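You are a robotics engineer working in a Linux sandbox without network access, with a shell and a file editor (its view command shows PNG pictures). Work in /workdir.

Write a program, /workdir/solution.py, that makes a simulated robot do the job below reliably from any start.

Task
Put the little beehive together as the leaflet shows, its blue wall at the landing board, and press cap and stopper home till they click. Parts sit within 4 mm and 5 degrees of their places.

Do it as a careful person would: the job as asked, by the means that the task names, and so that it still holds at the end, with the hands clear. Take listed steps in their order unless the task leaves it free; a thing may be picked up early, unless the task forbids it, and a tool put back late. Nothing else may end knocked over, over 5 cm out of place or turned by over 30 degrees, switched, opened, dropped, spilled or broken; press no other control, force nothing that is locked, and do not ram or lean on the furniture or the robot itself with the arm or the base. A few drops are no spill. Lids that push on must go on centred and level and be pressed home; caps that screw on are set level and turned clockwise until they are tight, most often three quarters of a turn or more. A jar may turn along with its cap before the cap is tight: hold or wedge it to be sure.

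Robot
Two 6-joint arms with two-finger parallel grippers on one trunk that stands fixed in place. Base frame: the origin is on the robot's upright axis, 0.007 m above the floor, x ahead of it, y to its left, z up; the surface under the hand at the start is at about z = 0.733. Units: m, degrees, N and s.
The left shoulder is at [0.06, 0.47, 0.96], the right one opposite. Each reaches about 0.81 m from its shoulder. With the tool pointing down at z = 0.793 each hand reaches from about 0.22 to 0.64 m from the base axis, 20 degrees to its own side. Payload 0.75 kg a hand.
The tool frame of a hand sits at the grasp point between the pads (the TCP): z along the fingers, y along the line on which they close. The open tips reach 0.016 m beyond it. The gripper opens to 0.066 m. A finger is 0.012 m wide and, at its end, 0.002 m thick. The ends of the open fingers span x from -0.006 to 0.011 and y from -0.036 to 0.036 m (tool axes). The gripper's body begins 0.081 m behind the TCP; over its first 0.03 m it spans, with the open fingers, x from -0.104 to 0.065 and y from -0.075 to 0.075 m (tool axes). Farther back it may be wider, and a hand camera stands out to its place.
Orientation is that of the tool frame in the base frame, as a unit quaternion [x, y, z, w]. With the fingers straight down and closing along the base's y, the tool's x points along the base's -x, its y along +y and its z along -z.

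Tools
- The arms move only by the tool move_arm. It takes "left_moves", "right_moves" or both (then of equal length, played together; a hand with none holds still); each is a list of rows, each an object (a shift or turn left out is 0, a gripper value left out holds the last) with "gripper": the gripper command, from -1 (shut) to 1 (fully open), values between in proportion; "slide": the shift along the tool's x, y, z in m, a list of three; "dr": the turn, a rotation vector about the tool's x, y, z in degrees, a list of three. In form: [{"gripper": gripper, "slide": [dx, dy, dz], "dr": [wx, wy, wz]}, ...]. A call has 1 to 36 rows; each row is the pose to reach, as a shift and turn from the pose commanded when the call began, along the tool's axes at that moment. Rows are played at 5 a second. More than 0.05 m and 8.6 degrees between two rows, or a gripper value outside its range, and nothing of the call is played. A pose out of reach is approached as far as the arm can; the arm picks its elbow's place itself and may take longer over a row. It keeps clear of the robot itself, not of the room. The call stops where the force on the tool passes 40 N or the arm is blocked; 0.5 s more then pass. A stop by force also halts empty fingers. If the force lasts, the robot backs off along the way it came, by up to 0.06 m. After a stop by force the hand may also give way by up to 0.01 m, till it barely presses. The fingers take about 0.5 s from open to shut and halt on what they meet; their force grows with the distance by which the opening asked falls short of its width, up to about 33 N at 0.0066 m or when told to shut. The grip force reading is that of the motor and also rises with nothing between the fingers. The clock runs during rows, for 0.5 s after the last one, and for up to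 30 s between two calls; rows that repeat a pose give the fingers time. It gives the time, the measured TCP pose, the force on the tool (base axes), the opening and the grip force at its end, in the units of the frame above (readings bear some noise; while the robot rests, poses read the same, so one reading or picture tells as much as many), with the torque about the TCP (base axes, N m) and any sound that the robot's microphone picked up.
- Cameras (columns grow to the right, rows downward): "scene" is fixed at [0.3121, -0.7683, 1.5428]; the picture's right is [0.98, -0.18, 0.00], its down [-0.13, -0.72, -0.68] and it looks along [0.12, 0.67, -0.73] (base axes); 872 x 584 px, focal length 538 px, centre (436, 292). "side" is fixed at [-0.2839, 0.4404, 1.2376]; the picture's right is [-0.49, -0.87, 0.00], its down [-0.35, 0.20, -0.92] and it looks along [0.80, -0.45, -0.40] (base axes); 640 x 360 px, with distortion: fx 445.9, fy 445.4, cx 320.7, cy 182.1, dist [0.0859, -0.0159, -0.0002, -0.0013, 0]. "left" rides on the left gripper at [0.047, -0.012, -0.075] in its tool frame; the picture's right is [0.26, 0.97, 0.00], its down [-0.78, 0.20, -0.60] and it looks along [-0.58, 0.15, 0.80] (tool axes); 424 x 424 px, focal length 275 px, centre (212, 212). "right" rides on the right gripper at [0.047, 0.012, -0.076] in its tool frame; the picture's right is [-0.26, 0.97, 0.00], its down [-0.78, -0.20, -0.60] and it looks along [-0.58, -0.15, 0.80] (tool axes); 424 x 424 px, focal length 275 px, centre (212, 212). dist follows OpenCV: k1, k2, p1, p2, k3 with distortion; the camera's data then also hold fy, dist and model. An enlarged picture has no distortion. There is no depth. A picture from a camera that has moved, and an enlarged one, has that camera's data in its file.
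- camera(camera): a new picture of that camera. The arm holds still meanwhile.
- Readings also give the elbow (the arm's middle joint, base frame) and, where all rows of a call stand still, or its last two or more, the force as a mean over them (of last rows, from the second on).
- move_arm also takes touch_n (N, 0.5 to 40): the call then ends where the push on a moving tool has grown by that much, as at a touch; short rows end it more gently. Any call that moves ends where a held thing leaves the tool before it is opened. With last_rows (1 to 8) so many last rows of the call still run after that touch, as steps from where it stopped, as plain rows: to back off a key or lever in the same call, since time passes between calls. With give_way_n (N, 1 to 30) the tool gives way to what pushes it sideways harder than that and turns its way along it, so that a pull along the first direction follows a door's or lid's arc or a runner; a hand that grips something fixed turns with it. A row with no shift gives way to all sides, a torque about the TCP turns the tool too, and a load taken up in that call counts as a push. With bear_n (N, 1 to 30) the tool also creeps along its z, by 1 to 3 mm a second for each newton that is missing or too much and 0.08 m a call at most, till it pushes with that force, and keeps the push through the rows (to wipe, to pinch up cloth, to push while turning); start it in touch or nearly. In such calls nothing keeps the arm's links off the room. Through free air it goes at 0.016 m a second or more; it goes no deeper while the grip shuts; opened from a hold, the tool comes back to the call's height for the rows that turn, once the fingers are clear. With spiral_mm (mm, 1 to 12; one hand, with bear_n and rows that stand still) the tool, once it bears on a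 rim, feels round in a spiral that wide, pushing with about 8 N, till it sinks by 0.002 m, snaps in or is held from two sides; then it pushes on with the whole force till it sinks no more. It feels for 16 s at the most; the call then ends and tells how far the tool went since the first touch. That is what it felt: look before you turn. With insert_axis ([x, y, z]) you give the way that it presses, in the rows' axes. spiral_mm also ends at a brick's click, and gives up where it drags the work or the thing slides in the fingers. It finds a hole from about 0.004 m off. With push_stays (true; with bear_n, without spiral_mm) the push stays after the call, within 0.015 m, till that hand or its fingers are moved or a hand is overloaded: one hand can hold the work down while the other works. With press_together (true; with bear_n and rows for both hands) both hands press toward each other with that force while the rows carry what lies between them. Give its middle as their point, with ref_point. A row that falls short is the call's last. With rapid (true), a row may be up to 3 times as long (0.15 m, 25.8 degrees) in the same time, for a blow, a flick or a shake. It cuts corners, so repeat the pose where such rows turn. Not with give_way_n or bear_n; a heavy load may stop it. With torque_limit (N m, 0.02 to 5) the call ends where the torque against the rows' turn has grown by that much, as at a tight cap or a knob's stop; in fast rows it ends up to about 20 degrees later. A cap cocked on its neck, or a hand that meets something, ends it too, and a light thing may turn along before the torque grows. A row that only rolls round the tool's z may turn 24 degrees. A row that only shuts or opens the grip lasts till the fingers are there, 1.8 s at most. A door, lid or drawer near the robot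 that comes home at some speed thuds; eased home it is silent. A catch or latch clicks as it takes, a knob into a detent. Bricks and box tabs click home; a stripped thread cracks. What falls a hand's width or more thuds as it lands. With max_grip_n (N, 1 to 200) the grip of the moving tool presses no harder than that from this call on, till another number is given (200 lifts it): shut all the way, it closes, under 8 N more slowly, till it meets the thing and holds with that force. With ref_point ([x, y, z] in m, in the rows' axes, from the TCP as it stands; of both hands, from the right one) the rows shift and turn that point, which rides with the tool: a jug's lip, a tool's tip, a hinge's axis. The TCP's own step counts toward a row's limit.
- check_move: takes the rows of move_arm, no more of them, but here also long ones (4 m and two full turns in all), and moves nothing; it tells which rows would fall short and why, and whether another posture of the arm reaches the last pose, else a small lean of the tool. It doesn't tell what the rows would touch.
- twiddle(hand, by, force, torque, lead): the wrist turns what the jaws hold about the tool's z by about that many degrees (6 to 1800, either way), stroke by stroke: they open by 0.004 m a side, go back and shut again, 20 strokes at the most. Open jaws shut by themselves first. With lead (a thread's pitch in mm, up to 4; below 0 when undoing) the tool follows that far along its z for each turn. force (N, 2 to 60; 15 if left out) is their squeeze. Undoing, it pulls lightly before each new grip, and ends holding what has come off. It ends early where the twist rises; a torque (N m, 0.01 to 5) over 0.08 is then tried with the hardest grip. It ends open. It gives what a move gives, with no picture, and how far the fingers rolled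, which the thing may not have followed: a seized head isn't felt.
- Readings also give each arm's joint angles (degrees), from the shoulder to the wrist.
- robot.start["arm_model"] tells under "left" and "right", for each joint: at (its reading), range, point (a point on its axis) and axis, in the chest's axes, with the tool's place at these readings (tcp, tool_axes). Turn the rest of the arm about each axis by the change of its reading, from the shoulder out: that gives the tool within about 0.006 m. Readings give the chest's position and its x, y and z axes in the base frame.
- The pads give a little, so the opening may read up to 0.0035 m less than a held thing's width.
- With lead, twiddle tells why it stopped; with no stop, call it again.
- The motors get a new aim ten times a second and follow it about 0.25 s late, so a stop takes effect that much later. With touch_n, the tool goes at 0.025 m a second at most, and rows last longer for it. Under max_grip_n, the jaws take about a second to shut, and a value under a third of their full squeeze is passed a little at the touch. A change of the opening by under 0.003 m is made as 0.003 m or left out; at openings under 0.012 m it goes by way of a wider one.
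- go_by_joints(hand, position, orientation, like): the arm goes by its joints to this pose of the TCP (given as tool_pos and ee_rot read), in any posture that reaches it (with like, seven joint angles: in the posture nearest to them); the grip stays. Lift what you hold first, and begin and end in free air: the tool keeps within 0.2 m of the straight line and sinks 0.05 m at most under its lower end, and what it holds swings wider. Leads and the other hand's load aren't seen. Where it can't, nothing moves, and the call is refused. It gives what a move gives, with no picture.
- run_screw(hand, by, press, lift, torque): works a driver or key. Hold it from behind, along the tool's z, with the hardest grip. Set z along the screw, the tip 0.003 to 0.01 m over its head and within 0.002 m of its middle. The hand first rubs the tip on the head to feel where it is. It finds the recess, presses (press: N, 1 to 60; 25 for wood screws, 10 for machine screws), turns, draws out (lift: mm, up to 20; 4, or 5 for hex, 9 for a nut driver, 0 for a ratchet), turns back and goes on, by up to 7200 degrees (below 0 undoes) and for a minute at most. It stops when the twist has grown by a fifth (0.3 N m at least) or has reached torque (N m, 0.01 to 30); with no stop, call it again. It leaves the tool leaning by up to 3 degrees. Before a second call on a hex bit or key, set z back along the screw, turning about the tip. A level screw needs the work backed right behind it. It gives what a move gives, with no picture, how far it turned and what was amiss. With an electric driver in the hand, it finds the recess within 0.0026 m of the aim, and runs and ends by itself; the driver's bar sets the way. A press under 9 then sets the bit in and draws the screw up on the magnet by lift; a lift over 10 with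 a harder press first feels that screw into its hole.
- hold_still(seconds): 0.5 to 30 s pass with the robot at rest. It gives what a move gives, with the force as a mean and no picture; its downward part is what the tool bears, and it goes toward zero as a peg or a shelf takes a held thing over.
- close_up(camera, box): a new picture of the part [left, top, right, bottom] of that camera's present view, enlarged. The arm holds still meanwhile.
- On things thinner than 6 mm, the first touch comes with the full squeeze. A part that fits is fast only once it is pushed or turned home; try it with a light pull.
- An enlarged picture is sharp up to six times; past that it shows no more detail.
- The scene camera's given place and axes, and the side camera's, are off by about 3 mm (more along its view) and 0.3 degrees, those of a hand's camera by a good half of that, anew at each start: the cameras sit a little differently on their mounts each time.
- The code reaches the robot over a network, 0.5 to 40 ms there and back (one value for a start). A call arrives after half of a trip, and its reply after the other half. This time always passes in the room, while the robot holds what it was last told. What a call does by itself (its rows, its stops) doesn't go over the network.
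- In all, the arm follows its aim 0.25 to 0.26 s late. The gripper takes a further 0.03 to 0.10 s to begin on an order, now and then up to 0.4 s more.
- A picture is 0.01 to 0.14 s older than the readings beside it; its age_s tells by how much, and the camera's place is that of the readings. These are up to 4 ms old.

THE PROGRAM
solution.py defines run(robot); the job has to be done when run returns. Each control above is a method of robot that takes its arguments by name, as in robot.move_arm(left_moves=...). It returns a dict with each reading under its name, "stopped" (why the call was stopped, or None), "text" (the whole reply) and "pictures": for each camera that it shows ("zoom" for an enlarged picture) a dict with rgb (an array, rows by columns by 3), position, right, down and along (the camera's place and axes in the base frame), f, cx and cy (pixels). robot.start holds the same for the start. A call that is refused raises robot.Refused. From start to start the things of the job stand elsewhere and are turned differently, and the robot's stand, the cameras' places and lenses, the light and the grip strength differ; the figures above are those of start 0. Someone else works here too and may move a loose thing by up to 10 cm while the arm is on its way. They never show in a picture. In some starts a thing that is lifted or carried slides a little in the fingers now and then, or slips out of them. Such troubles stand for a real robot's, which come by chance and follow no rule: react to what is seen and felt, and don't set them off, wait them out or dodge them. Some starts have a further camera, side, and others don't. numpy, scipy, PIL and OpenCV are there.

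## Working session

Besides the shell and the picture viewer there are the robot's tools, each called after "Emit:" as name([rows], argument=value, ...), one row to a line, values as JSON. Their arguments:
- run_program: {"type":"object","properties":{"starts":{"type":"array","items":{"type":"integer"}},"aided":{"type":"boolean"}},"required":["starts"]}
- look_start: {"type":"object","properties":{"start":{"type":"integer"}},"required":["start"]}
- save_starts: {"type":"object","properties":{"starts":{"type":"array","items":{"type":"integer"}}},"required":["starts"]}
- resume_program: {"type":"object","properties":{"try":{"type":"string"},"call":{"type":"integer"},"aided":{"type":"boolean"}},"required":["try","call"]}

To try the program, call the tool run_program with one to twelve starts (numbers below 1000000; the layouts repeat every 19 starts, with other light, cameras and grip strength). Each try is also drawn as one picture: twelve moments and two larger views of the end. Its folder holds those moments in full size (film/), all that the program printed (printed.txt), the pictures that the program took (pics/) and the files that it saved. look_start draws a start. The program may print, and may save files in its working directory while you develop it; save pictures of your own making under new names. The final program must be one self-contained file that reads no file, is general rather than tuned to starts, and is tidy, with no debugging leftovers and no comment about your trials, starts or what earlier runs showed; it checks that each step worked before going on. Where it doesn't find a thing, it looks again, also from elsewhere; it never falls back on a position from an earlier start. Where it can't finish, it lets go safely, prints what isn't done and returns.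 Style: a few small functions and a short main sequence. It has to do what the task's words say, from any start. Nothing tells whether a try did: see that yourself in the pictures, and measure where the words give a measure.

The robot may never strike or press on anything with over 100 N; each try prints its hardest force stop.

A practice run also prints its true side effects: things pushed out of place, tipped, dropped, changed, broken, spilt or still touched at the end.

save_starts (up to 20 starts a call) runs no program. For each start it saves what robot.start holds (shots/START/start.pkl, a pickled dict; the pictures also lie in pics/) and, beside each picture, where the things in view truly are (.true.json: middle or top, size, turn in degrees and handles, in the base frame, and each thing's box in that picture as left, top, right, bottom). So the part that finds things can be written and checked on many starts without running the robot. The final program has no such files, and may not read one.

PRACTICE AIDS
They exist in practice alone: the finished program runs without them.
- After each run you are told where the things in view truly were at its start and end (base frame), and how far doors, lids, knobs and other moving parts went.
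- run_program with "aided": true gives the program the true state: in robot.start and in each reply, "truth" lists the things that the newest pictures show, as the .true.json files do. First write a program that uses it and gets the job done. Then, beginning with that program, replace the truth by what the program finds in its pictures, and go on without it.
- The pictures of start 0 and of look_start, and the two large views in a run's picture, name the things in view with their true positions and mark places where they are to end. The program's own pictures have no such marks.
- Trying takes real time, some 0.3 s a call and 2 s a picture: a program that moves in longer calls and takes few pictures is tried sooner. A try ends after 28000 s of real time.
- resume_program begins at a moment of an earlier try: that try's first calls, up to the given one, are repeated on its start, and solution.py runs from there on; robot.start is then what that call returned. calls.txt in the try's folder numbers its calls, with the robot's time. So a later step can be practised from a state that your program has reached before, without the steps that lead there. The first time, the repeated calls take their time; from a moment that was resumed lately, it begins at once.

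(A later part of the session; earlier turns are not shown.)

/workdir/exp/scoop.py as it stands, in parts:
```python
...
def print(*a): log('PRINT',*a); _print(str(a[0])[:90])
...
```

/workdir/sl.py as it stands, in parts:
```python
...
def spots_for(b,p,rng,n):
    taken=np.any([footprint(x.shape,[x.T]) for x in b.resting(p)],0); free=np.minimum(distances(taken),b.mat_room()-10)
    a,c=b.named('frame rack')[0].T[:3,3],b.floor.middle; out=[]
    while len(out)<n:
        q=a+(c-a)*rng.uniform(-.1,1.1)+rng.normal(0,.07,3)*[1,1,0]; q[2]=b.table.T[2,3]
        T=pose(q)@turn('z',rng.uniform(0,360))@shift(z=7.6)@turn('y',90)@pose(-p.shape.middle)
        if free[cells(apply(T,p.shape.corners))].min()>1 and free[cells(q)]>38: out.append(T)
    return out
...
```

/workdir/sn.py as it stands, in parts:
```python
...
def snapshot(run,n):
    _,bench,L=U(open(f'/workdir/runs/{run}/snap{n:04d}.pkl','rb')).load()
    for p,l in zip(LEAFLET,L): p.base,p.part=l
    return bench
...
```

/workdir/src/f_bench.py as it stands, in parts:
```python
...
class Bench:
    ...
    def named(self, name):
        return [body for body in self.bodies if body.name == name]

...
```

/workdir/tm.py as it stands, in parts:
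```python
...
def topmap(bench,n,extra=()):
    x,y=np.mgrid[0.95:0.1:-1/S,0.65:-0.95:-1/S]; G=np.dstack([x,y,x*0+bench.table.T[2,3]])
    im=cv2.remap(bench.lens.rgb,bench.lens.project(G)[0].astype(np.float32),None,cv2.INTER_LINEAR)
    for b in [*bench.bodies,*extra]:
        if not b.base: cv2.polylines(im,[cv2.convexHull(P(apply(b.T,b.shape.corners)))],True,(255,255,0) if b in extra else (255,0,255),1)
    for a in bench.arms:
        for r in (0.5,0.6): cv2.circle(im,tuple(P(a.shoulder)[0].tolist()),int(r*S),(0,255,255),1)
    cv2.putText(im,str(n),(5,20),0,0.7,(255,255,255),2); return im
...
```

```bash
cd /workdir && cat src/k_dragging.py
```

```text
# ---------------------------------------------------------------- drawing things within reach

FOOTING = {"floor": 115, "wall rack": 90, "roof": 120}  # how far the friction under a thing reaches from its middle (mm)
OUT_OF_REACH, PULL_COST, BARRED, STEPS = 25, 3, 500, 26
SLANTS = (10, 18, 25, 32, 38)  # how far the fingers may lean that drag the rack by a wall
COURSES = np.exp(1j * np.arange(0, 360, 5) * DEG)


def wrists(tools):
    return tools[..., :3, 3] - HAND_LENGTH * tools[..., :3, 2]


@functools.cache
def placing_needs(place):
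    """Where over the floor a wrist may be to set a part in, and at what cost."""
    part, grasps = Body(place.name, SHAPES[place.name], np.eye(4)), grasps_of(place.name)
    hive = [Body("floor", SHAPES["floor"], np.eye(4))]
    hive += [Body(done.name, SHAPES[done.name], done.seats[0]) for done in LEAFLET[:LEAFLET.index(place)]]
    hands, options = hand_balls(grasps.width + 5), []
    for seat in place.seats[:2]:
        cost = grasps.price + slant_cost(part, grasps.T, seat) + nearness_cost(placed(shift(z=place.drop) @ seat @ grasps.T, hands), hive)
        options.append(np.c_[wrists(shift(z=place.entry + HOVER) @ seat @ grasps.T), cost][cost < cost.min() + 5])
    return np.unique(np.vstack(options).round(3), axis=0)


def picking_needs(bench, part, ground, options=None, chosen=True):
    """Where over its ground a wrist may be to pinch a part, and at what cost."""
    grasps, needs = grasps_of(part.name), []
    for degrees, price in options or leans(part):
        k = np.isfinite(grasps.spans(degrees)) & chosen
        tools, hands = part.T @ grasps.askew(degrees)[k], hand_balls(grasps.spans(degrees)[k] + 8)
        cost = nearness_cost(placed(tools, hands), [bench.table, *(b for b in bench.group(ground) if b is not part)])
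        cost += 2 * price + grasps.price[k] + twist_cost(part, grasps.T[k], tools) * (not options) + 4 * (1 + tools[:, 2, 2]) ** 2
        needs.append(np.c_[wrists(inv(ground.T) @ tools), cost][cost < 2 * OUT_OF_REACH])
    return np.unique(np.vstack(needs).round(3), axis=0)


def reach_cost(arms, needs, poses):
    """For each pose of a level ground, how hard it is for the arms to meet all these needs."""
    if len(poses) > 2000:
        return np.concatenate([reach_cost(arms, needs, half) for half in np.array_split(poses, 2)])
    shoulders = np.array([arm.shoulder for arm in arms]) - poses[:, None, :3, 3]
    shoulders, total = np.float32(shoulders @ poses[:, :3, :3]), 0
    for options in map(np.float32, needs):
        at = options[:, :3]
        span = np.sqrt((shoulders ** 2).sum(2)[..., None] + (at ** 2).sum(1) - 2 * shoulders @ at.T)
        span += 2.3 * np.maximum(shoulders[:1, :, 2:] - at[:, 2] + 0.02, 0) ** 2  # the upper arm does not go below the level
        over = np.maximum(span - 0.545, 0)
        total += (options[:, 3] + np.where(span < 0.592, (over / 0.028) ** 2, OUT_OF_REACH + 300 * (over - 0.04))).min((1, 2), initial=1e4)
    return total


class Handle:
    """A place by which an arm can drag a thing, with all its grips and the cost of taking each of them now."""

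    def __init__(self, bench, ground, arm, part, options, costs, here):
        grasps = grasps_of(part.name)
        self.arm, self.part, self.point = arm, part, (inv(ground.T) @ part.T @ grasps.at[here.argmax()])[:3, 3]
        fitting = np.isfinite([grasps.spans(lean) for lean, _ in options]) & here
        self.costs, self.grips = costs[fitting], [(k, options[j][0]) for j, k in zip(*np.nonzero(fitting))]
        self.holds = np.vstack([inv(ground.T) @ part.T @ grasps.askew(lean)[k] for (lean, _), k in zip(options, fitting)])
        self.needs = picking_needs(bench, part, ground, options, here)
        self.ground, self.footing = ground, FOOTING[ground.name] * MM
        self.friction = 0.8 * sum(HEFT.get(body.name, 0) for body in bench.group(ground))
        self.toil = PULL_COST + (self.point - ground.shape.middle)[2] / (60 * MM)
        self.hooked = part is ground and self.point[2] > ground.shape.high[2]  # with the shut fingers at the end of a pocket
        self.inward = (np.clip(self.point, ground.shape.low, ground.shape.high) - self.point) * [1, 1, 0]  # for a push
        if self.hooked:
            self.inward = np.array([np.copysign(28, self.point[0]), 0, -13]) * MM

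    def tipping(self, courses):
        """How hard a wall has to be held down, for the force with which it is drawn along its pocket."""
        x, _, z = self.point
        return racked(self.part) * np.abs(courses.real) * (z - 20 * MM) / (self.part.shape.high[0] - np.sign(courses.real) * x)

    @property
    def awkward(self):
        """What a step costs on each of the courses, as the thing itself has them."""
        angle = lambda way: np.abs(np.angle(COURSES * (way @ [1, -1j, 0]))) / DEG
        return (np.interp(angle(self.ground.shape.middle - self.point), (0, 90), (0.3, 0))
                + np.interp(angle(self.inward) * self.inward.any() / (1 + 2 * self.hooked), (15, 32, 33), (0, 0.6, BARRED))
                + np.interp(self.tipping(COURSES), (0.35, 1, 1.01), (0, 1.6, BARRED)))

    def stiff(self):
        """The same handle, with the wrist keeping the thing from turning as it would."""
        handle = copy.copy(self)
        handle.footing, handle.toil = 2.5 * self.footing, self.toil + PULL_COST
        return handle

    def like(self, other):
        return self.footing == other.footing and np.allclose(self.point, other.point)

    def reaches(self, arm, poses, obstacles):
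        """Which grips an arm can have at which poses of the thing."""
        postures = backward(arm.shoulder, poses @ self.holds[:, None])
        clear = np.isfinite(strain(postures))
        clear[clear] = room(arm.balls(postures[clear], 30), obstacles) > 8 * MM
        return clear

    def best_grip(self, bench, poses, obstacles):
        """How many of these poses the best grip reaches, how many all grips of both arms reach, and that grip."""
        own, others = [self.reaches(arm, poses, obstacles) for arm in (self.arm, bench.other(self.arm))]
        reached = np.cumprod(own, 1).sum(1)
        best = np.argmin(self.costs + (reached < len(poses)) * PULL_COST + 10 / (reached + 0.01))
        return reached[best], np.cumprod((own | others).sum(0) > 2).sum(), (self, *self.grips[best])


def drag_handles(bench, ground):
    """The best places by which a thing can be dragged."""
    parts, found = [body for body in bench.group(ground) if body.name.endswith(("floor", "roof", "wall", "rack", "board"))], []
    for part, arm in itertools.product(parts, bench.arms):
        options, places = [(degrees, price / 3) for degrees, price in leans(part)], grasps_of(part.name).at[:, :3, 3]
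        if racked(part):
            options = [(int(sign * slant - lean_of(part)), (slant - SLANTS[0]) / 4) for slant in SLANTS for sign in (-1, 1)]
        costs = np.array([pick_costs(bench, arm, part, 0, [option])[0] for option in options])
        for here in (places == np.unique(places, axis=0)[:, None]).all(2):
            found.append((costs[:, here].min(), arm, part, options, costs, here))
    handles = [Handle(bench, ground, *rest) for cost, *rest in sorted(found, key=first)[:14 if parts[1:] else 24] if np.isfinite(cost)]
    handles += [handle.stiff() for handle in handles if racked(handle.part) and handle.point[1] < -80 * MM]
    return [handle for handle in handles if handle.friction < 4 or not handle.hooked]


def spots(poses, points):
    """Where over the table these points of a stack of frames are, as complex numbers."""
    return ((poses[..., :2, :3] @ points[..., None])[..., 0] + poses[..., :2, 3]) @ [1, 1j]


def pivots(point, yaws):
    """Turns about the upright through a point."""
    return np.array([pose(point) @ turn("z", yaw) @ pose(-point) for yaw in yaws])


def drawn(ground, footings, poses, points, steps):
    """The poses that a thing comes to when a point of it is drawn by a short step."""
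    hand = spots(poses, points)
    lever = hand - spots(poses, ground.shape.centre)
    swing = (lever.conj() * steps).imag / (footings ** 2 + np.abs(lever) ** 2)
    origin, M = hand * (1 - np.exp(1j * swing)) + steps, np.zeros_like(poses) + np.eye(4)
    M[..., :3, :3], M[..., 0, 3], M[..., 1, 3] = about("z", swing), origin.real, origin.imag
    return M @ poses


def trail(handle, point, goal):
    """The poses that a thing goes through when a point of it is drawn straight to a spot."""
    poses = [handle.ground.T]
    for left in (3, 2, 1):
        poses.append(drawn(handle.ground, handle.footing, poses[-1], point, (goal - spots(poses[-1], point)) / left))
    return np.array(poses)


class Hindrances:
    """The things on the table and the mat's edge (None), as a dragged thing meets them, with the price of each."""

    def __init__(self, bench, ground, movable):
        self.rim = outline(ground.shape, ground.T)
        self.bodies = [None, *(body for body in bench.resting(*bench.group(ground)) if not body.base)]
        maps = [distances(footprint(body.shape, [body.T])) if body else bench.mat_room() for body in self.bodies]
        self.maps = np.int8(np.clip(np.stack(maps, -1), -99, 99))
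        self.prices = np.array([3 + min(least_pick_cost(bench, body), BARRED) + (body.shape.radius / (38 * MM)) ** 2
                                if body in movable else BARRED for body in self.bodies])
        self.elbow_room = [40 if body in movable and body.shape.radius < 0.1 else 0 for body in self.bodies]
        self.at_first = np.maximum(self.gaps(ground.T), np.where(self.prices < 8, 14, -99))

    def gaps(self, poses):
        return self.maps[cells(placed(np.float32(poses), self.rim))].min(-2)

    def met(self, poses, step):
        """Which of them are in the way to these poses, and which would be too near if the thing stayed there."""
        gaps = self.gaps(poses)
        return gaps < np.minimum(self.at_first - 4 + step / 2, 12), gaps < np.minimum(self.at_first - 4, self.elbow_room)


def spread_drags(bench, ground, handles, hindrances):
    """Grows the ways to drag a thing step by step. Gives for each pose its handle, its way, its cost and what has to go."""
    choice = np.repeat(np.arange(len(handles)), 12)
    poses, course = np.tile(ground.T, (len(choice), 1, 1)), np.arange(len(choice)) * 30 * DEG
    struck, ways = np.zeros((len(choice), 1), bool), np.zeros((len(choice), STEPS), int)
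    points, footings, awkward, toil = map(np.array, zip(*((h.point, h.footing, h.awkward, h.toil) for h in handles)))
    toil, effort, seen = toil[choice], np.zeros(len(choice)), np.zeros(0)
    for step in range(STEPS):
        k = np.repeat(np.arange(len(choice)), 12000 // max(len(choice), 1))
        choice, course, effort, ways = choice[k], course[k] + bench.random.normal(0, 0.35, len(k)), effort[k], ways[k]
        poses = drawn(ground, footings[choice], poses[k], points[choice], 15 * MM * np.exp(1j * course))
        middles, (passing, staying) = spots(poses, ground.shape.middle), hindrances.met(poses, step)
        yaws, struck = np.arctan2(poses[:, 1, 0], poses[:, 0, 0]), struck[k] | passing
        toil = toil[k] + 0.1 + 0.04 * step + awkward[choice, np.int32(np.rint((course - yaws) / (5 * DEG))) % len(COURSES)]
        prices = struck @ hindrances.prices
        marks = np.c_[middles.real, middles.imag, yaws, course, choice, prices] / [0.01, 0.01, 0.08, 1.5, 1, 5]
        marks = np.rint(marks) @ 200.0 ** np.arange(6)
        k = np.argsort(toil + 0.3 * effort)
        k = k[np.unique(marks[k], return_index=True)[1]]
        k = bench.random.permutation(k[(prices[k] + toil[k] < BARRED) & ~np.isin(marks[k], seen)])[:4000]
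        for j, handle in enumerate(handles):
            mine = k[choice[k] == j]
            effort[mine] = np.maximum(effort[mine], reach_cost(bench.arms, [handle.needs], poses[mine]))
        k = k[effort[k] < OUT_OF_REACH]
        choice, course, effort, ways, poses, struck, toil = (values[k] for values in (choice, course, effort, ways, poses, struck, toil))
        ways[:, step:], seen = len(seen) + np.arange(len(k))[:, None], np.r_[seen, marks[k]]
        yield poses, choice, ways, toil + 0.3 * effort + (struck | staying[k]) @ hindrances.prices, struck | staying[k]


def later_pick_cost(bench, part, site):
    """How hard a part will be to pick up once the hive stands at this site."""
    later, part = copy.copy(bench), copy.copy(part)
    later.bodies = [Body("hive", HIVE, site), *(body for body in bench.bodies if body.name not in ("floor", part.name))]
    face_arms(later, part)
    return least_pick_cost(later, part)


class Goal:
    """What a thing is dragged for: a quick estimate of what its poses cost, and a check of the pose that it has."""

    def __init__(self, ground, estimate, enough, check=lambda: 0):
        self.ground, self.estimate, self.enough, self.check = ground, estimate, enough, check

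    def cost(self, bench, T):
        group, now = bench.group(self.ground), self.ground.T
        move(group, T)
        checked = self.check()
        move(group, now)
        return max(checked, self.estimate(T[None])[0])


def plan_drag(bench, goal, movable):
    """The best way to drag a thing; None if there is no need or no gain.

    Gives the first grip, the poses of the whole way, how many of them that grip reaches, and the loose things in the way.
    """
    ground, now = goal.ground, goal.cost(bench, goal.ground.T)
    if now * bench.urgency < goal.enough or not (handles := drag_handles(bench, ground)):
        return None
    hindrances = Hindrances(bench, ground, movable)
    poses, choice, ways, cost, struck = map(np.concatenate, zip(*spread_drags(bench, ground, handles, hindrances)))
    cost, after = cost / bench.urgency, goal.estimate(poses)
    near = lambda k: np.linalg.norm((poses - poses[k])[:, :2, ::3] * [0.15, 1], axis=(1, 2)) < 22 * MM
    for _ in range(120):
        if (cost + after).min(initial=now) >= 0.9 * now:
            break
        end = np.argmin(cost + after)
        way, loose = np.unique(ways[end]), list(itertools.compress(hindrances.bodies, struck[end]))
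        obstacles, alike = [TRUNK, *bench.resting(*bench.group(ground), *loose)], filter(handles[choice[end]].like, handles)
        reached, covered, grip = max((handle.best_grip(bench, poses[way], obstacles) for handle in alike), key=first)
        if (stuck := max(covered, reached) if reached > 1 else reached) < len(way):
            cost[(near(way[stuck])[ways] if stuck > 2 else ways == way[stuck]).any(1) & (choice == choice[end])] = np.inf
        elif (truly := goal.cost(bench, poses[end])) > after[end] + 2:
            after = np.maximum(after, truly * near(end))
        else:
            log('   drag plan', ground.name, 'merit %.1f from %.1f' % (truly, now), offset(ground.T, poses[end])[[0, 1, 5]] * SC[[0, 1, 5]], reached, 'of', len(way), 'try', _, len(poses), [b.name for b in loose])
            return grip, poses[way], reached, loose
    return None


def pull(handle, way, holds, lead):
    """Takes a thing through some poses by the first of the holds that reaches; gives its likely pose and the joints' next lead."""
    arm, point = handle.arm, apply(holds[0], PINCH * MM)
    start, (begin, end) = spots(arm.T, PINCH * MM), spots(way[[0, -1]], point)
    tools = pose(np.array([(start - begin).real, (start - begin).imag, 0])) @ way[1:] @ holds[:, None]
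    tools = tools[np.argmin(np.maximum(np.linalg.norm(wrists(tools) - arm.shoulder, axis=2).max(1), 0.59))]
    slid = np.diff(spots(way[[0, -1]], handle.ground.shape.centre))[0]
    push = handle.friction * slid / np.sqrt(abs(slid * (end - begin)))
    press = 2 * handle.hooked + 0.5 * handle.tipping(push / (way[0, :2, 0] @ [1, 1j]))
    short = arm.haul(tools, np.array([push.real, push.imag, -press]), lead)
    return trail(handle, point, begin + spots(arm.T, PINCH * MM) - start)[-1], np.clip(0.8 * lead + 0.7 * short, -2 * DEG, 2 * DEG)


def ease_back(bench, arm, wall, k, tool):
    """Takes the hand back with a wall that may have tipped up in its pocket; if the wall has come out, the hand keeps it."""
    arm.glide(tool, 4, free=False)
    seats = [leaning(wall, degrees) for degrees in (-8, 0, 8)]
    look_among(bench, wall, swings(arm, grasps_of(wall.name).T[k]), seats)
    if np.greater(apart(wall.T, seats[1]), (10, 24)).any():
        seize(arm, wall, k)
        raise Trouble(f"the {wall.name} has come out of the rack")


def drag(bench, grip, poses):
    """Pinches a thing and draws it over the mat by stages, looking after each; the wrist turns along with it."""
    (handle, k, lean), lead = grip, 0
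    arm, part, ground = handle.arm, handle.part, handle.ground
    park(bench, bench.other(arm))
    slant = lean_of(part) + lean if racked(part) else lean
    pinch(bench, arm, part, k, lean)
    slants = np.linspace(np.copysign(SLANTS[0], slant), slant, 6) - lean_of(part) if racked(part) else np.linspace(0, slant, 6)
    holds = inv(ground.T) @ part.T @ np.array([grasps_of(part.name).askew(degrees)[k] for degrees in slants])
    holds = pose(0.7 * handle.inward) @ holds
    point = apply(holds[0], PINCH * MM)
    if handle.hooked:
        arm.glide(ground.T @ holds[0], 5, free=False)
    slips = [*pivots(point, (0, -5, 5)), *(shift(y=y) for y in (-15, 15, 30) if racked(part))]
    for done, goal in enumerate(poses[:0:-3][::-1] if len(poses) > 1 else poses):
        way = trail(handle, point, spots(goal, point))
        spare = room(placed(way, ground.shape.balls), bench.resting(*bench.group(ground)), 7 * MM)
        if done and (spare.min() < spare[0] - 3 * MM or apart(way[-1], goal)[1] > 15):
            break
        T, lead = pull(handle, way, holds, lead)
        locate(bench, ground, [*(T @ slip for slip in slips), *way[:2]])
        log('   stage', offset(way[0], way[-1])[[0, 1, 5]] * SC[[0, 1, 5]], 'went', offset(way[0], ground.T)[[0, 1, 5]] * SC[[0, 1, 5]], 'footing', handle.footing, 'crept', (apply(inv(ground.T) @ arm.T, PINCH * MM) - point) * 1e3)
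        crept = (apply(inv(ground.T) @ arm.T, PINCH * MM) - point) * [1, not racked(part), 1]
        if np.linalg.norm(crept) > (22 if handle.inward.any() else 9) * MM:
            if racked(part):
                ease_back(bench, arm, part, k, pose(-ground.T[:3, :3] @ crept) @ arm.T)
            break
    let_go(bench, arm, part)
    locate(bench, ground, [ground.T @ slip for slip in slips])
    log('   DRAGGED', offset(poses[-1], ground.T) * SC)


# ---------------------------------------------------------------- making room

def free_seats(bench, arm, part, attitude, swept):
    """Poses on the bare mat, clear of the swept area and apart from each other, that suit a part, with their costs."""
    taken = np.any([footprint(body.shape, [body.T]) for body in bench.resting(part)], 0)
    spare = np.minimum(np.minimum(distances(swept) - 10, distances(taken)), bench.mat_room() - 15 + part.shape.radius / (6 * MM))
    turned = [bench.table.T @ turn("z", heading(part.T @ inv(attitude)) + yaw) @ attitude for yaw in range(-90, 91, 15)]
    seats = (np.array([pose(spot) for spot in GROUND[::4, ::4][spare[::4, ::4] > 20]])[:, None] @ turned).reshape(-1, 4, 4)
    gap = spare[cells(placed(np.float32(seats), outline(part.shape, attitude)))].min(1)
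    few = bench.random.permutation(np.nonzero(gap > 12)[0])[:3000]
    seats, gap, model = seats[few], gap[few], Body(part.name, part.shape, turned[0])
    cost = reach_cost([arm], [picking_needs(bench, model, bench.table)], seats @ inv(model.T) @ bench.table.T)
    cost += (np.maximum(50 - gap, 0) / 25) ** 2 + np.linalg.norm((seats - part.T) * [0.3, 0.3, 0.3, 4], axis=(1, 2))
    for _ in range(30):
        if cost.min(initial=np.inf) < 15:
            k = cost.argmin()
            yield cost[k], seats[k]
            cost[np.linalg.norm((seats - seats[k]) * ([part.shape.radius / 2] * 3 + [1]), axis=(1, 2)) < 40 * MM] = np.inf


def possible_holds(bench, arm, part):
    """The holds that an arm can get on a part, from the table or by hand-overs, with their widths and costs."""
    grasps, holder = grasps_of(part.name), part.base
    if holder not in bench.arms:
        return grasps.T, grasps.width, pick_costs(bench, arm, part)[0]
    costs = HAND_OVER_COST * (1 + len(part.misses)) + grasps.beside(holder.hold, holder.gap)
    if arm is not holder:
        return grasps.T, grasps.width, costs
    costs = HAND_OVER_COST + (costs[:, None] + grasps.pairs).min(0)
    return np.vstack([[arm.hold], grasps.T]), np.r_[arm.gap, grasps.width], np.r_[0, costs]


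def resting_attitudes(bench, part):
    """How a part may be put on the table, each with its cost; at the worst, as it hangs in the hand."""
    attitudes = [(max(lying(part.shape), key=lambda T: T[2, :3] @ part.T[2, :3]), 0), (attitudes_of(part.name, fallen=False)[0], 0)]
    if part.base in bench.arms:
        hanging = Body(part.name, part.shape, turn("y", 180) @ inv(part.base.hold))
        attitudes.append((pose(-np.r_[hanging.middle[:2], hanging.corners[:, 2].min()]) @ hanging.T, 20))
    return attitudes


def waiting_place(bench, part, swept, site):
    """The spot on the table from which a part can best be fetched later, with the cost of putting it there."""
    best, held = (np.inf, None), part.base in bench.arms
    builder = min(bench.arms, key=lambda arm: np.linalg.norm(arm.shoulder - site[:3, 3]))
    for arm in sorted(bench.arms, key=lambda arm: (arm is not part.base, arm is not builder)):
        holds, widths, picks = possible_holds(bench, arm, part)
        picks += HAND_OVER_COST * (arm is not builder)
        few = picks < picks.min() + (20 if held else 6)
        for attitude, price in resting_attitudes(bench, part):
            for cost, seat in free_seats(bench, arm, part, attitude, swept):
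                if cost + price + picks.min() < best[0]:
                    place = Place(part.name, [seat], entry=10)
                    cost += price + (picks[few] + place_costs(bench, arm, part, place, holds[few], widths[few])[0]).min()
                    if cost < best[0]:
                        later = later_pick_cost(bench, Body(part.name, part.shape, seat), site)
                        best = min(best, (cost + (min(later, BARRED) if held else later), place), key=first)
    return best


def set_aside(bench, part, swept, site):
    """Gets a loose thing out of the swept area and out of the hive's shadow; tells whether it was moved."""
    cost, place = waiting_place(bench, part, swept, site)
    if part.name == "roof" and not part.base and cost > 8:
        goal, away = picking_goal(bench, part, site), distances(swept)
        overlap = lambda poses: np.maximum(20 - away[cells(placed(np.float32(poses), outline(part.shape, part.T)))].min(1), 0)
        if bring(bench, Goal(part, lambda poses: goal.estimate(poses) + 2 * overlap(poses), 10, goal.check), swept):
            return True
    if place:
        put_down(bench, fetch(bench, part, place), place)
    return place is not None


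def fetch_hemmed_in(bench, swept, site):
    """Moves the loose parts that would be much harder to get at once the hive stands at this site."""
    for part in bench.loose():
        if part.middle[0] < TRUNK.shape.high[0]:
            bring_part(bench, part)
        if later_pick_cost(bench, part, site) > least_pick_cost(bench, part) + 5:
            set_aside(bench, part, swept, site)


def bring(bench, goal, reserved=False, pulls=8):
    """Drags a thing, in as many pulls as are of use, to where its pose has the least cost; tells whether it was moved."""
    ground, movable, moved = goal.ground, bench.loose(), False
    for _ in range(pulls):
        if not (plan := plan_drag(bench, goal, movable)):
            break
        grip, poses, reached, loose = plan
        swept, site = footprint(ground.shape, poses) | reserved, poses[-1] if ground is bench.floor else bench.floor.T
        for part in sorted(loose, key=lambda body: (body.shape.radius < 0.1, body.name == "roof", least_pick_cost(bench, body))):
            if not set_aside(bench, part, swept, site):
                movable.remove(part)
                break
        else:
            if ground is bench.floor:
                fetch_hemmed_in(bench, swept, site)
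            drag(bench, grip, poses[:reached])
            moved = True
    return moved


def picking_goal(bench, ground, site):
    """To get at the roof, or at all the walls in their rack, with the hive at this site."""
    parts = bench.group(ground)[1:] or [ground]
    needs = [picking_needs(bench, part, ground) for part in parts]
    ground.home = ground.T if ground.home is None else ground.home
    bother = lambda poses: racked(parts[0]) * np.interp(straying(ground, poses), (0, 0.3, 20), (0, 4, 10))
    return Goal(ground, lambda poses: reach_cost(bench.arms, needs, poses) + bother(poses), 10,
                lambda: sum(min(later_pick_cost(bench, part, site), OUT_OF_REACH) for part in parts))


def rack_way(bench):
    """A map of where the wall rack would be drawn if the hive were out of the way."""
    without = copy.copy(bench)
    without.bodies = bench.resting(bench.floor)
    plans = [plan_drag(without, picking_goal(without, rack, np.eye(4)), without.loose()) for rack in bench.named("wall rack")]
    return footprint(SHAPES["wall rack"], [T for plan in plans if plan for T in plan[1]])


def shadow_cost(bench, part):
    """Gives a quick estimate, for poses of the hive, of how much they add to the cost of picking up a part."""
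    without, grasps, options = copy.copy(bench), grasps_of(part.name), [(2 * OUT_OF_REACH, distances(bench.mat & False))]
    without.bodies = bench.resting(*bench.group(bench.floor))
    face_arms(without, part)
    for arm in bench.arms:
        costs, leans = pick_costs(without, arm, part)
        for k in np.argsort(costs)[:min(np.isfinite(costs).sum(), 30):2]:
            tools = part.T @ grasps.askew(leans[k])[k] @ [np.eye(4), shift(z=-50)]
            balls = arm.balls(backward(arm.shoulder, tools), grasps.width[k] + 8).reshape(-1, 4)
            balls, covered = balls[balls[:, 2] - balls[:, 3] < bench.table.T[2, 3] + HIVE.high[2]], np.zeros_like(bench.mat, np.uint8)
            for row, column, radius in zip(*cells(balls), balls[:, 3]):
                cv2.circle(covered, (int(column), int(row)), int(radius / CELL), 1, -1)
            options.append((costs[k], distances(covered > 0)))
    ends = lambda poses: cells(placed(poses, np.array([(-40, 0, 0, 0), (40, 0, 0, 0)]) * MM))
    least = min(map(first, options))
    return lambda poses: np.min([cost + np.maximum(122 - away[ends(poses)].min(1), 0) for cost, away in options], 0) - least


def bring_hive(bench, part, place):
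    """Sees to it that the arms get to the hive's empty places, this one above all, and to the parts round it."""
    floor, needs = bench.floor, [placing_needs(empty) for empty in LEAFLET if not empty.part]
    begun = len(bench.group(floor)) > 1
    shadows = [shadow_cost(bench, body) for body in bench.loose() if (body is part or not begun) and least_pick_cost(bench, body) > 10]
    reach = lambda poses: 1.5 * reach_cost(bench.arms, needs, poses) + sum(shadow(poses) for shadow in shadows)
    check = lambda: 2 * min(OUT_OF_REACH, *map(np.min, onward_costs(bench, part, place, 0).values()))
    if begun:
        bring(bench, Goal(floor, reach, 1.8 * OUT_OF_REACH, check))
    else:
        away = distances(rack_way(bench))
        bring(bench, Goal(floor, lambda poses: reach(poses) + np.maximum(160 - away[cells(poses[:, :3, 3])], 0) / 2, 26, check))
        fetch_hemmed_in(bench, footprint(floor.shape, [floor.T]), floor.T)


def straying(body, poses):
    """By how much these poses of a thing that is no part of the hive lie too far from where it stood."""
    away = np.linalg.norm((poses - body.home) @ np.r_[body.shape.middle, 1], axis=1) / (30 * MM)
    turned = np.linalg.norm((poses - body.home)[:, :2, 0], axis=1) / (18 * DEG)
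    return np.linalg.norm(np.maximum([away, turned], 1) - 1, axis=0)


def put_rack_back(bench):
    """Slides the emptied wall rack back to where it stood."""
    for rack in bench.named("wall rack"):
        if rack.home is not None:
            bring(bench, Goal(rack, lambda poses: np.interp(straying(rack, poses), (0, 0.3, 20), (0, 25, 300)), 24), pulls=14)
            if straying(rack, rack.T[None])[0] > 0.6:
                print("The wall rack is not back where it stood.")
```

```bash
cd /workdir && cat src/j_handling.py; cat sn.py; for r in runs/06[2-9]*; do n=$(grep -h "SNAP FILL 7 slab" $r/log.txt 2>/dev/null | head -1 | sed 's/.*call \([0-9]*\).*/\1/'); [ -n "$n" ] && echo -n "$(basename $r):$n "; done
```

```text
# ---------------------------------------------------------------- taking and passing on

def opening(bench, part, tool, width):
    """The finger gap that leaves the most room both inside and outside the fingers."""
    gaps = np.minimum(width + np.arange(5, 28, 2), 66)
    balls = placed(tool, hand_balls(gaps))
    outside, own = room(balls, bench.obstacles(part)) / MM, room(balls, [part] if part else []) / MM
    inside = (gaps - width) / 2 - 2 * (np.maximum.accumulate(own) - own)
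    return gaps[np.argmax(np.minimum(outside + 1, inside) + gaps / 50)]


def swings(arm, hold):
    """The poses that a part may have come to by sliding and swinging between the fingers."""
    return [arm.T @ shift(*PINCH) @ turn("y", swing) @ shift(z=min(abs(swing), 3)) @ shift(*-PINCH) @ inv(hold)
            for swing in (0, -15, 15, -32, 32, -50, 50, -70, 70)]


def find_in_hand(bench, arm, hold):
    """Looks how the held part has swung, and if need be how far it was pushed in between the fingers; gives its support."""
    part = arm.held
    support = look_among(bench, part, [part.T, *swings(arm, hold)])
    if support[0] > 0.24:
        return support
    holds = [arm.grasp @ shift(x, 0, z) for x in (-12, 12) for z in (0, 20, 40, 60) if z * MM < part.shape.radius]
    return look_among(bench, part, [part.T, *(T for hold in holds for T in swings(arm, hold))])


def confirm(bench, part, points=None, scale=1.0):
    """Looks at a part, and complains if it or a thing near it does not show where it should be."""
    before = part.base.hold if part.base in bench.arms else None
    support = bench.look(part, points, scale)
    if bench.wary and scale > 2 - part.fallen and mistaken(bench, part, *support[part]):
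        raise Trouble(f"the {part.name} is not as it seemed")
    if before is not None:
        slipped = lambda *most: np.greater(apart(before @ shift(*PINCH), part.base.hold @ shift(*PINCH)), most).any()
        if slipped(4, 6) or support[part][1] > 30 and support[part][0] < (0.28 if part.shape.radius > 0.03 else 0.2):
            support[part] = find_in_hand(bench, part.base, before)
        if slipped(8, 8) and bench.wary:
            raise Trouble(f"the {part.name} has shifted in the fingers")
    near = [body for body in bench.resting(part)
            if not body.base and np.linalg.norm(body.middle - part.middle) < body.shape.radius + 0.15]
    for body in (part, *near):
        if astray(support[body]) and astray(bench.look(body, scale=4)[body]) and bench.wary:
            body.doubts += 1
            raise Trouble(f"the {body.name} is not where it was")


def locate(bench, part, guesses):
    look_among(bench, part, guesses)
    confirm(bench, part, scale=2)


def pinch(bench, arm, part, k, lean=0):
    """Brings the open fingers round a part by one of its grasps, looking on the way, and shuts them."""
    grasps = grasps_of(part.name)
    grasp, width = grasps.askew(lean)[k], grasps.spans(lean)[k]
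    gap = opening(bench, part, part.T @ grasp, width)
    part.misses.append(grasp)
    travel(bench, arm, part.T @ grasp @ shift(z=-50), gap)
    confirm(bench, part, scale=3)
    arm.glide(part.T @ grasp @ shift(z=-22))
    confirm(bench, part, around(apply(part.T @ grasp, PINCH * MM), 30))
    arm.settle(part.T @ grasp @ shift(z=-20), [PINCH * MM], (gap - width) / 4 + 0.5, 3)
    arm.glide(part.T @ grasp, 8, free=False)
    if arm.settle(part.T @ grasp, [PINCH * MM], 1.5, 4, free=False) > 4:
        raise Trouble(f"the fingers do not get round the {part.name}")
    arm.grip(0)
    if grasps.width[k] and not max(grasps.width[k] - 4, 0.8) < arm.gap < width + 3:
        arm.grip(gap)
        if len(part.misses) > 2 and part in bench.loose():
            let_go(bench, arm, part)
            bench.lose(part)
        raise Trouble(f"the fingers missed the {part.name}")
    part.misses.pop()
    if racked(part) and lean:
        slant = lean_of(part) + lean
        part.T = leaning(part, np.clip(slant, -8, 8))
        arm.glide(part.T @ grasps.askew(slant - lean_of(part))[k], 4, free=False)


def seize(arm, part, k):
    """Notes that the part is now in the hand, with the pinched place squarely between the fingers."""
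    at = grasps_of(part.name).at[k]
    A = inv(arm.T) @ part.T @ at
    swing = Rotation.align_vectors([(0, np.sign(A[1, 1]), 0)], [A[:3, 1]])[0].as_rotvec()
    arm.held, arm.hold, part.base = part, at @ inv(nudged(A, np.r_[0, -A[1, 3], 0, swing])), arm
    arm.grasp = arm.hold


def let_go(bench, arm, part):
    """Opens the fingers as far as there is room, and draws them back."""
    arm.held = None
    arm.grip(opening(bench, part, arm.T, arm.gap + 1))
    arm.glide(arm.T @ shift(z=-32), 10)


def lift_clear(bench, arm, least=LIFT):
    """Raises the hand by at least so much if it can, and on till its load is free of the things about it."""
    if arm.held and (under := TRUNK.shape.high - arm.held.corners.min(0))[::2].min() > 0:
        arm.glide(shift(under[0] / MM + 8, 0, 3) @ arm.T, 6, free=False)  # the trunk overhangs the table
    tools = np.array([shift(z=height) for height in range(0, 140, 12)]) @ arm.T
    postures = backward(arm.shoulder, tools)
    tools = tools[:max(np.isfinite(np.cumsum(strain(postures))).sum(), (postures[:3, 2] > 22 * DEG).sum(), 1)]
    tools = tools[min(least // 12, len(tools) - 1):]
    spare = room(placed(tools @ inv(arm.hold), arm.held.shape.balls), bench.obstacles(), 20 * MM) if arm.held else 0
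    if least or np.argmax(spare):
        arm.glide(tools[np.argmax(spare)], 6, free=False)


def take(bench, arm, part, k, lean):
    """Picks a part up with one of its grasps; if what it stood in comes along, it is put back."""
    pinch(bench, arm, part, k, lean)
    base, rest, low = part.base, part.T, arm.T
    seize(arm, part, k)
    lift_clear(bench, arm)
    if base and astray(bench.look(base)[base]):
        arm.glide(low, 4, free=False)
        part.base, part.T, part.misses = base, rest, [*part.misses, arm.hold]
        let_go(bench, arm, part)
        raise Trouble(f"the {part.name} sticks in the {base.name}")
    confirm(bench, part, scale=2)
    lift_clear(bench, arm, 0)


def hand_over(bench, giver, onward):
    """Passes a part to the other hand, which takes it by the grasp that is best for what follows."""
    part, taker = giver.held, bench.other(giver)
    k, meeting = plan_meeting(bench, giver, onward)
    park(bench, taker)
    travel(bench, giver, meeting)
    pinch(bench, taker, part, k)
    seize(taker, part, k)
    let_go(bench, giver, part)
    park(bench, giver)
    return taker


def fetch(bench, part, place):
    """Gets a part into a hand that can set it in its place."""
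    grasps = grasps_of(part.name)
    if part.base not in bench.arms:
        confirm(bench, part, scale=3)
        face_arms(bench, part)
        onward = onward_costs(bench, part, place, 3)
        picks = {arm: pick_costs(bench, arm, part) for arm in bench.arms}
        arm = min(bench.arms, key=lambda arm: (picks[arm][0] + onward[arm]).min())
        costs = picks[arm][0] + onward[arm]
        if not np.isfinite(costs.min()):
            bench.urgency *= 2
            raise Trouble(f"the {part.name} is out of reach")
        park(bench, bench.other(arm))
        take(bench, arm, part, costs.argmin(), picks[arm][1][costs.argmin()])
    for later in (2, 1, 0, 0):
        arm = part.base
        onward = onward_costs(bench, part, place, later)[bench.other(arm)]
        direct = place_costs(bench, arm, part, place, arm.hold[None], np.array([arm.gap]))[0][0]
        if direct + grasps.slippage_cost(arm.hold) <= HAND_OVER_COST + 1 + (grasps.beside(arm.hold, arm.gap) + onward).min():
            break
        hand_over(bench, arm, onward)
    return part.base


# ---------------------------------------------------------------- setting parts in

def put_down(bench, arm, place):
    """Sets the held part on the table."""
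    part = arm.held
    seat = place.poses()[place_costs(bench, arm, part, place, arm.hold[None], np.array([arm.gap]))[1][0]]
    travel(bench, arm, shift(z=place.entry + HOVER) @ seat @ arm.hold)
    confirm(bench, part, scale=3)
    arm.glide(shift(z=-2) @ seat @ arm.hold, 4, free=False)
    arm.ease()
    part.base, part.T = None, seat
    let_go(bench, arm, part)
    confirm(bench, part, scale=3)


def bear_down(arm, limit):
    """Pushes straight down, ever harder, till there is a click or the force reaches the limit, and eases off again."""
    rest, ordered, torque = arm.aim, backward(arm.origin, arm.aim), -arm.lever(arm.q)[2]
    for newtons in range(3, 48, 3):
        if arm.clicked or np.linalg.norm(arm.force) > limit:
            break
        arm.send(line(arm.aim, forward(arm.origin, ordered + newtons * torque / STIFFNESS)[0], 4, 2))
        log('press', newtons, arm.force, arm.T[:3, 3] * 1e3)
    arm.send(line(arm.aim, rest, 10, 4))


def top_of(part, aside=0):
    """The point of a part's surface straight over its middle, or over a point beside that."""
    column = np.r_[part.middle + aside, 0] + np.outer(np.arange(60, -60, -0.25) * MM, (0, 0, 1, 0))
    return column[np.argmax(room(column[:, None], [part]) <= 0), :3]


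def touch_top(bench, arm, part, attitude, aside=0):
    """Sets the tips of the shut fingers on top of a part."""
    above = lambda height: shift(z=height) @ pose(top_of(part, aside), attitude) @ shift(*-PINCH)
    travel(bench, arm, above(25))
    arm.grip(0)
    confirm(bench, part, scale=2)
    arm.settle(above(8), [PINCH * MM], 1.5, 4)
    arm.glide(above(0), 3, free=False)


class Insertion:
    """The way of a held part into the seat that suits the hand best."""

    def __init__(self, bench, arm, place):
        self.bench, self.arm, self.place, self.part = bench, arm, place, arm.held
        self.choice = place_costs(bench, arm, arm.held, place, arm.hold[None], np.array([arm.gap]))[1][0]

    @property
    def seat(self):
        return self.place.poses()[self.choice]

    def tool(self, height):
        return shift(z=height) @ self.seat @ self.place.lean @ self.arm.hold

    def feet(self):
        """How far the part's feet are from where they belong (mm)."""
        return (apply(self.part.T, self.place.feet) - apply(self.seat, self.place.feet)) / MM

    def approach(self):
        travel(self.bench, self.arm, shift(z=self.place.entry + HOVER) @ self.seat @ self.place.stand_off @ self.arm.hold)
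        confirm(self.bench, self.part, scale=3)
        if self.place.entry > self.place.mouth:
            self.arm.settle(self.tool(self.place.entry + 6), apply(inv(self.arm.hold), [(0, 0, 0)]), (1.5, 1.5, 5), 3)
            self.arm.glide(self.tool(self.place.entry - 24), 6, free=False)
            confirm(self.bench, self.part, scale=2)

    def enter(self):
        """Tries the mouth, aiming against each miss, till the part's feet are in."""
        arm, mouth, aim = self.arm, self.place.mouth, np.zeros(2)
        chamfer = 4.5 if mouth > 20 else 3.2
        look = lambda: confirm(self.bench, self.part, around(apply(shift(z=mouth) @ self.seat, self.place.feet), 22))
        for attempt in range(8):
            aside = shift(*aim + self.bench.random.normal(size=2) * 0.2 * max(attempt - 2, 0))
            arm.glide(aside @ self.tool(mouth + 5), 10)
            look()
            arm.settle(aside @ self.tool(mouth + 3), apply(inv(arm.hold), self.place.feet), (0.7, 0.7, 2))
            arm.glide(aside @ self.tool(mouth - 8), 3, free=False)
            look()
            log('   mouth', offset(self.seat, self.part.T) * SC, self.feet()[:, 2].max() - mouth, aside[:2, 3] * 1e3)
            if arm.clicked or self.feet()[:, 2].max() < mouth - chamfer and np.abs(self.feet()[:, :2]).max() < 4:
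                return
            aim = np.clip(0.6 * (aim - self.feet()[:, :2].mean(0)), -1.5, 1.5)
        raise Trouble(f"the {self.part.name} does not go in")

    def sink(self):
        """Lowers the part to its seat, or to where it may drop the rest of the way; where it sticks, it is eased and aimed anew."""
        arm, drop = self.arm, self.place.drop
        for beyond in (2, 4, 7, 12):
            arm.glide(self.tool(drop - beyond), 8, free=False)
            confirm(self.bench, self.part)
            height = self.feet()[:, 2].max()
            log('   down', offset(self.seat, self.part.T) * SC, self.arm.force, height)
            if arm.clicked or height < 1.2 * drop + 3 + 3 * self.place.clicks or beyond == 12:
                break
            arm.glide(self.tool(height + 3), 4, free=False)
            arm.settle(self.tool(height + 2), apply(inv(arm.hold), self.place.feet), (0.7, 0.7, 3), 4, free=False)

    def check(self):
        """Looks whether the part that was let go has stayed, from elsewhere too if it hardly shows."""
        bench, part = self.bench, self.part
        if self.arm.thudded:
            bench.lose(part)
            raise Trouble(f"the {part.name} has fallen")
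        guesses = [self.seat, *line(self.seat, part.T, 12, 90)]
        if look_among(bench, part, guesses, [self.seat])[1] < 50 or not self.place.holds(part):
            park(bench, self.arm)
            for _ in outlooks_on(bench, [part.middle]):
                look_among(bench, part, guesses, [self.seat])
                confirm(bench, part, scale=0.5)
        confirm(bench, part, scale=0.5)


def set_in(bench, arm, place):
    """Lowers the held part into its place, presses it home if it is one that clicks, and lets it go."""
    part, way = arm.held, Insertion(bench, arm, place)
    way.approach()
    way.enter()
    way.sink()
    if place.clicks:
        bear_down(arm, 27)
    part.base, arm.thudded, attitude = place.base, False, arm.T[:3, :3]
    let_go(bench, arm, part)
    way.check()
    if place.clicks and not arm.clicked:
        touch_top(bench, arm, part, attitude)
        bear_down(arm, 36)
        arm.glide(shift(z=30) @ arm.T)
        way.check()
        arm.clicked |= abs(way.feet()[:, 2].mean()) < 0.6  # it lies as low as only a part that has snapped does
    log('   SEATED', part.name, (inv(way.seat) @ part.T)[:3, 3] * 1e3, offset(way.seat, part.T)[3:] / DEG, arm.clicked)
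    if not place.holds(part) or place.clicks and not arm.clicked:
        raise Trouble(f"the {part.name} does not sit right")
"""load a snapshot offline: bench=snapshot('034_start118',285)"""
from dr import *
def snapshot(run,n):
    _,bench,L=U(open(f'/workdir/runs/{run}/snap{n:04d}.pkl','rb')).load()
    for p,l in zip(LEAFLET,L): p.base,p.part=l
    return bench
G['log']=print; G['SC']=SC=np.array([1e3]*3+[1/DEG]*3)
np.set_printoptions(precision=1,suppress=True,linewidth=200)
def topmap(bench,extra=(),f='v/a.jpg',K=2.4):
    m=bench.mat_room(); im=np.zeros(m.shape+(3,),np.uint8); im[m>0]=(70,90,70); im[bench.mat]=(110,150,110); im=cv2.resize(im,None,fx=K,fy=K,interpolation=cv2.INTER_NEAREST)
    P=lambda p:np.int32(((p[...,:2]-GROUND[0,0,:2])/CELL+.5)[...,::-1]*K)
    for b in bench.bodies: cv2.polylines(im,[cv2.convexHull(P(b.corners))],True,(255,255,255),1)
    for s,T in extra: cv2.polylines(im,[cv2.convexHull(P(apply(T,s.corners)))],True,(255,0,255),1)
    for a in bench.arms: cv2.circle(im,tuple(map(int,P(a.shoulder))),int(.72/CELL*K),(255,255,0),1)
    Image.fromarray(im[::-1,::-1]).save(f)
068_start198:1038 069_start185:1104 069_start192:739 069_start195:852 069_start199:839 069_start200:833 069_start201:1108 
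```

```bash
cd /workdir && find runs/069_start185 -maxdepth 1 -not -name 'look*' -not -name 'snap*' | head; find runs -maxdepth 1 -type f | head -5; grep -il "side effect" -r --include=*.txt --include=*.md . 2>/dev/null | head; for r in 069_start185 069_start201; do grep -n "SNAP TIDY" runs/$r/log.txt; sed -n '/SNAP TIDY/,$p' runs/$r/log.txt | grep -E "drag plan|DRAGGED|PRINT|PINCH|SNAP" | cut -c1-200; grep -E "drag plan" runs/$r/log.txt | cut -c1-160; done
```

```text
runs/069_start185
runs/069_start185/log.txt
runs/069_start185/film
runs/069_start185/calls.txt
runs/069_start185/solution.py
runs/069_start185/follow.pkl
runs/069_start185/printed.txt
runs/069_start185/pics
runs/069_start185/film.png
689:[1773 2510] SNAP TIDY call 1773 clock 1543.7
[1773 2510] SNAP TIDY call 1773 clock 1543.7
[1773 2510] PRINT The wall rack is not back where it stood.
[1774 2513] SNAP END call 1774 clock 1550.7
[1774 2513] PRINT missing []
[78 140]    drag plan wall rack merit 15.9 from 158.3 [ -49.7 -134.1   48. ] 14 of 14 try 1 5710 []
[78 147]    drag plan floor merit 30.9 from 1036.9 [-156.7 -156.7   -4.6] 23 of 23 try 0 58434 ['roof', 'yellow slide', 'cage', 'stopper', 'cap']
[78 156]    drag plan roof merit 2.9 from 203.4 [ -57.9 -107.     5.5] 9 of 9 try 0 53371 []
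[102 189]    drag plan wall rack merit 16.2 from 159.3 [ -47.8 -135.5   48.5] 8 of 14 try 1 5346 []
[102 193]    drag plan floor merit 29.6 from 1044.1 [-162.9 -174.6   -0.8] 22 of 22 try 0 57900 ['roof', 'yellow slide', 'cage', 'stopper', 'cap']
[102 196]    drag plan roof merit 5.0 from 229.4 [ -51.1 -120.1    0. ] 9 of 9 try 0 51432 []
[359 515]    drag plan floor merit 26.0 from 67.3 [-6.6  4.1 -3.7] 1 of 1 try 0 61156 []
[389 552]    drag plan wall rack merit 16.5 from 159.0 [ -47.4 -137.1   47.4] 5 of 14 try 3 5062 ['cage']
[465 684]    drag plan wall rack merit 15.2 from 151.4 [-46.6 -63.   41.3] 10 of 10 try 3 12763 []
702:[1792 2569] SNAP TIDY call 1792 clock 1628.7
[1792 2569] SNAP TIDY call 1792 clock 1628.7
[1792 2571]    drag plan wall rack merit 67.7 from 116.5 [  8.1 109.5 -31. ] 10 of 10 try 6 21031 []
[1793 2573] PINCH left wall rack lean 0 at [-30.  -88.2  25. ] z [ 0.   0.7 -0.7] y [-1.  0.  0.] 0.0 q [-46.8  66.   44.4  29.3  29.6 -40.5]
[1842 2634]    DRAGGED [ 17.2 -13.5   0.3   0.    0.   11. ]
[1842 2635]    drag plan wall rack merit 55.0 from 68.9 [ 10.4  26.  -10.6] 3 of 3 try 16 9444 []
[1842 2635] PINCH left wall rack lean 0 at [-30.  -88.2  25. ] z [-0.4  0.6 -0.7] y [-0.9 -0.5  0. ] 0.0 q [-37.2  58.5  60.   38.9  23.1 -51.4]
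[1871 2663]    DRAGGED [  1.7 -27.1  -0.    0.    0.    7.8]
[1871 2664]    drag plan wall rack merit 51.3 from 65.9 [ 6.  31.3 -8.9] 3 of 3 try 1 9303 []
[1871 2664] PINCH left wall rack lean 0 at [-30.  -88.2  25. ] z [ 0.   0.7 -0.7] y [-1.  0.  0.] 0.0 q [-27.5  62.   52.7 -35.8  27.   48.7]
[1884 2676] PRINT the left hand falls short
[1895 2696] PRINT The wall rack is not back where it stood.
[1895 2696] SNAP END call 1895 clock 1725.7
[1895 2696] PRINT missing []
[92 161]    drag plan wall rack merit 13.3 from 232.9 [-157.9 -163.4   20.7] 19 of 19 try 1 3048 ['green slide']
[92 168]    drag plan floor merit 15.9 from 682.9 [-174.2 -183.9   20.6] 19 of 19 try 0 67428 ['roof', 'yellow slide']
[206 296]    drag plan floor merit 15.9 from 141.9 [ -86.5 -110.2    1.5] 11 of 11 try 0 75481 []
[263 378]    drag plan wall rack merit 13.6 from 236.0 [-156.6 -174.    21.2] 19 of 19 try 1 3321 ['green slide']
[327 480]    drag plan wall rack merit 15.8 from 227.1 [-153.  -146.    19.8] 18 of 18 try 8 4127 []
[437 716]    drag plan wall rack merit 8.4 from 52.8 [ -53.7 -104.7  -10.1] 9 of 9 try 0 45084 []
[437 719]    drag plan floor merit 15.9 from 27.2 [-16.1 -23.8   1.7] 2 of 2 try 0 76852 []
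[467 761]    drag plan wall rack merit 10.9 from 52.9 [-34.9 -74.   -8.9] 5 of 6 try 2 20027 []
[1792 2571]    drag plan wall rack merit 67.7 from 116.5 [  8.1 109.5 -31. ] 10 of 10 try 6 21031 []
[1842 2635]    drag plan wall rack merit 55.0 from 68.9 [ 10.4  26.  -10.6] 3 of 3 try 16 9444 []
[1871 2664]    drag plan wall rack merit 51.3 from 65.9 [ 6.  31.3 -8.9] 3 of 3 try 1 9303 []
```

```bash
cd /workdir && export OMP_NUM_THREADS=1 OPENBLAS_NUM_THREADS=1 && nproc && cat > /tmp/e.py <<'E'
from sl import *
ims=[]
for a in '068_start198:1038 069_start185:1104 069_start192:739 069_start195:852 069_start199:839 069_start200:833 069_start201:1108'.split():
    run,n=a.split(':'); b=snapshot(run,int(n)); p=b.named('slab')[0]; p.base=None; rng=np.random.default_rng(1)
    topmap(b,[(p.shape,T) for T in spots_for(b,p,rng,3)],'v/t.png',K=1.0); ims.append(np.array(Image.open('v/t.png')))
ims.append(ims[0]*0); print(ims[0].shape)
Image.fromarray(np.vstack([np.hstack(ims[i:i+2]) for i in range(0,8,2)])).save('v/a.jpg',quality=90)
E
PYTHONPATH=$PYTHONPATH:/workdir python3 /tmp/e.py
```

```text
1
(300, 500, 3)
```

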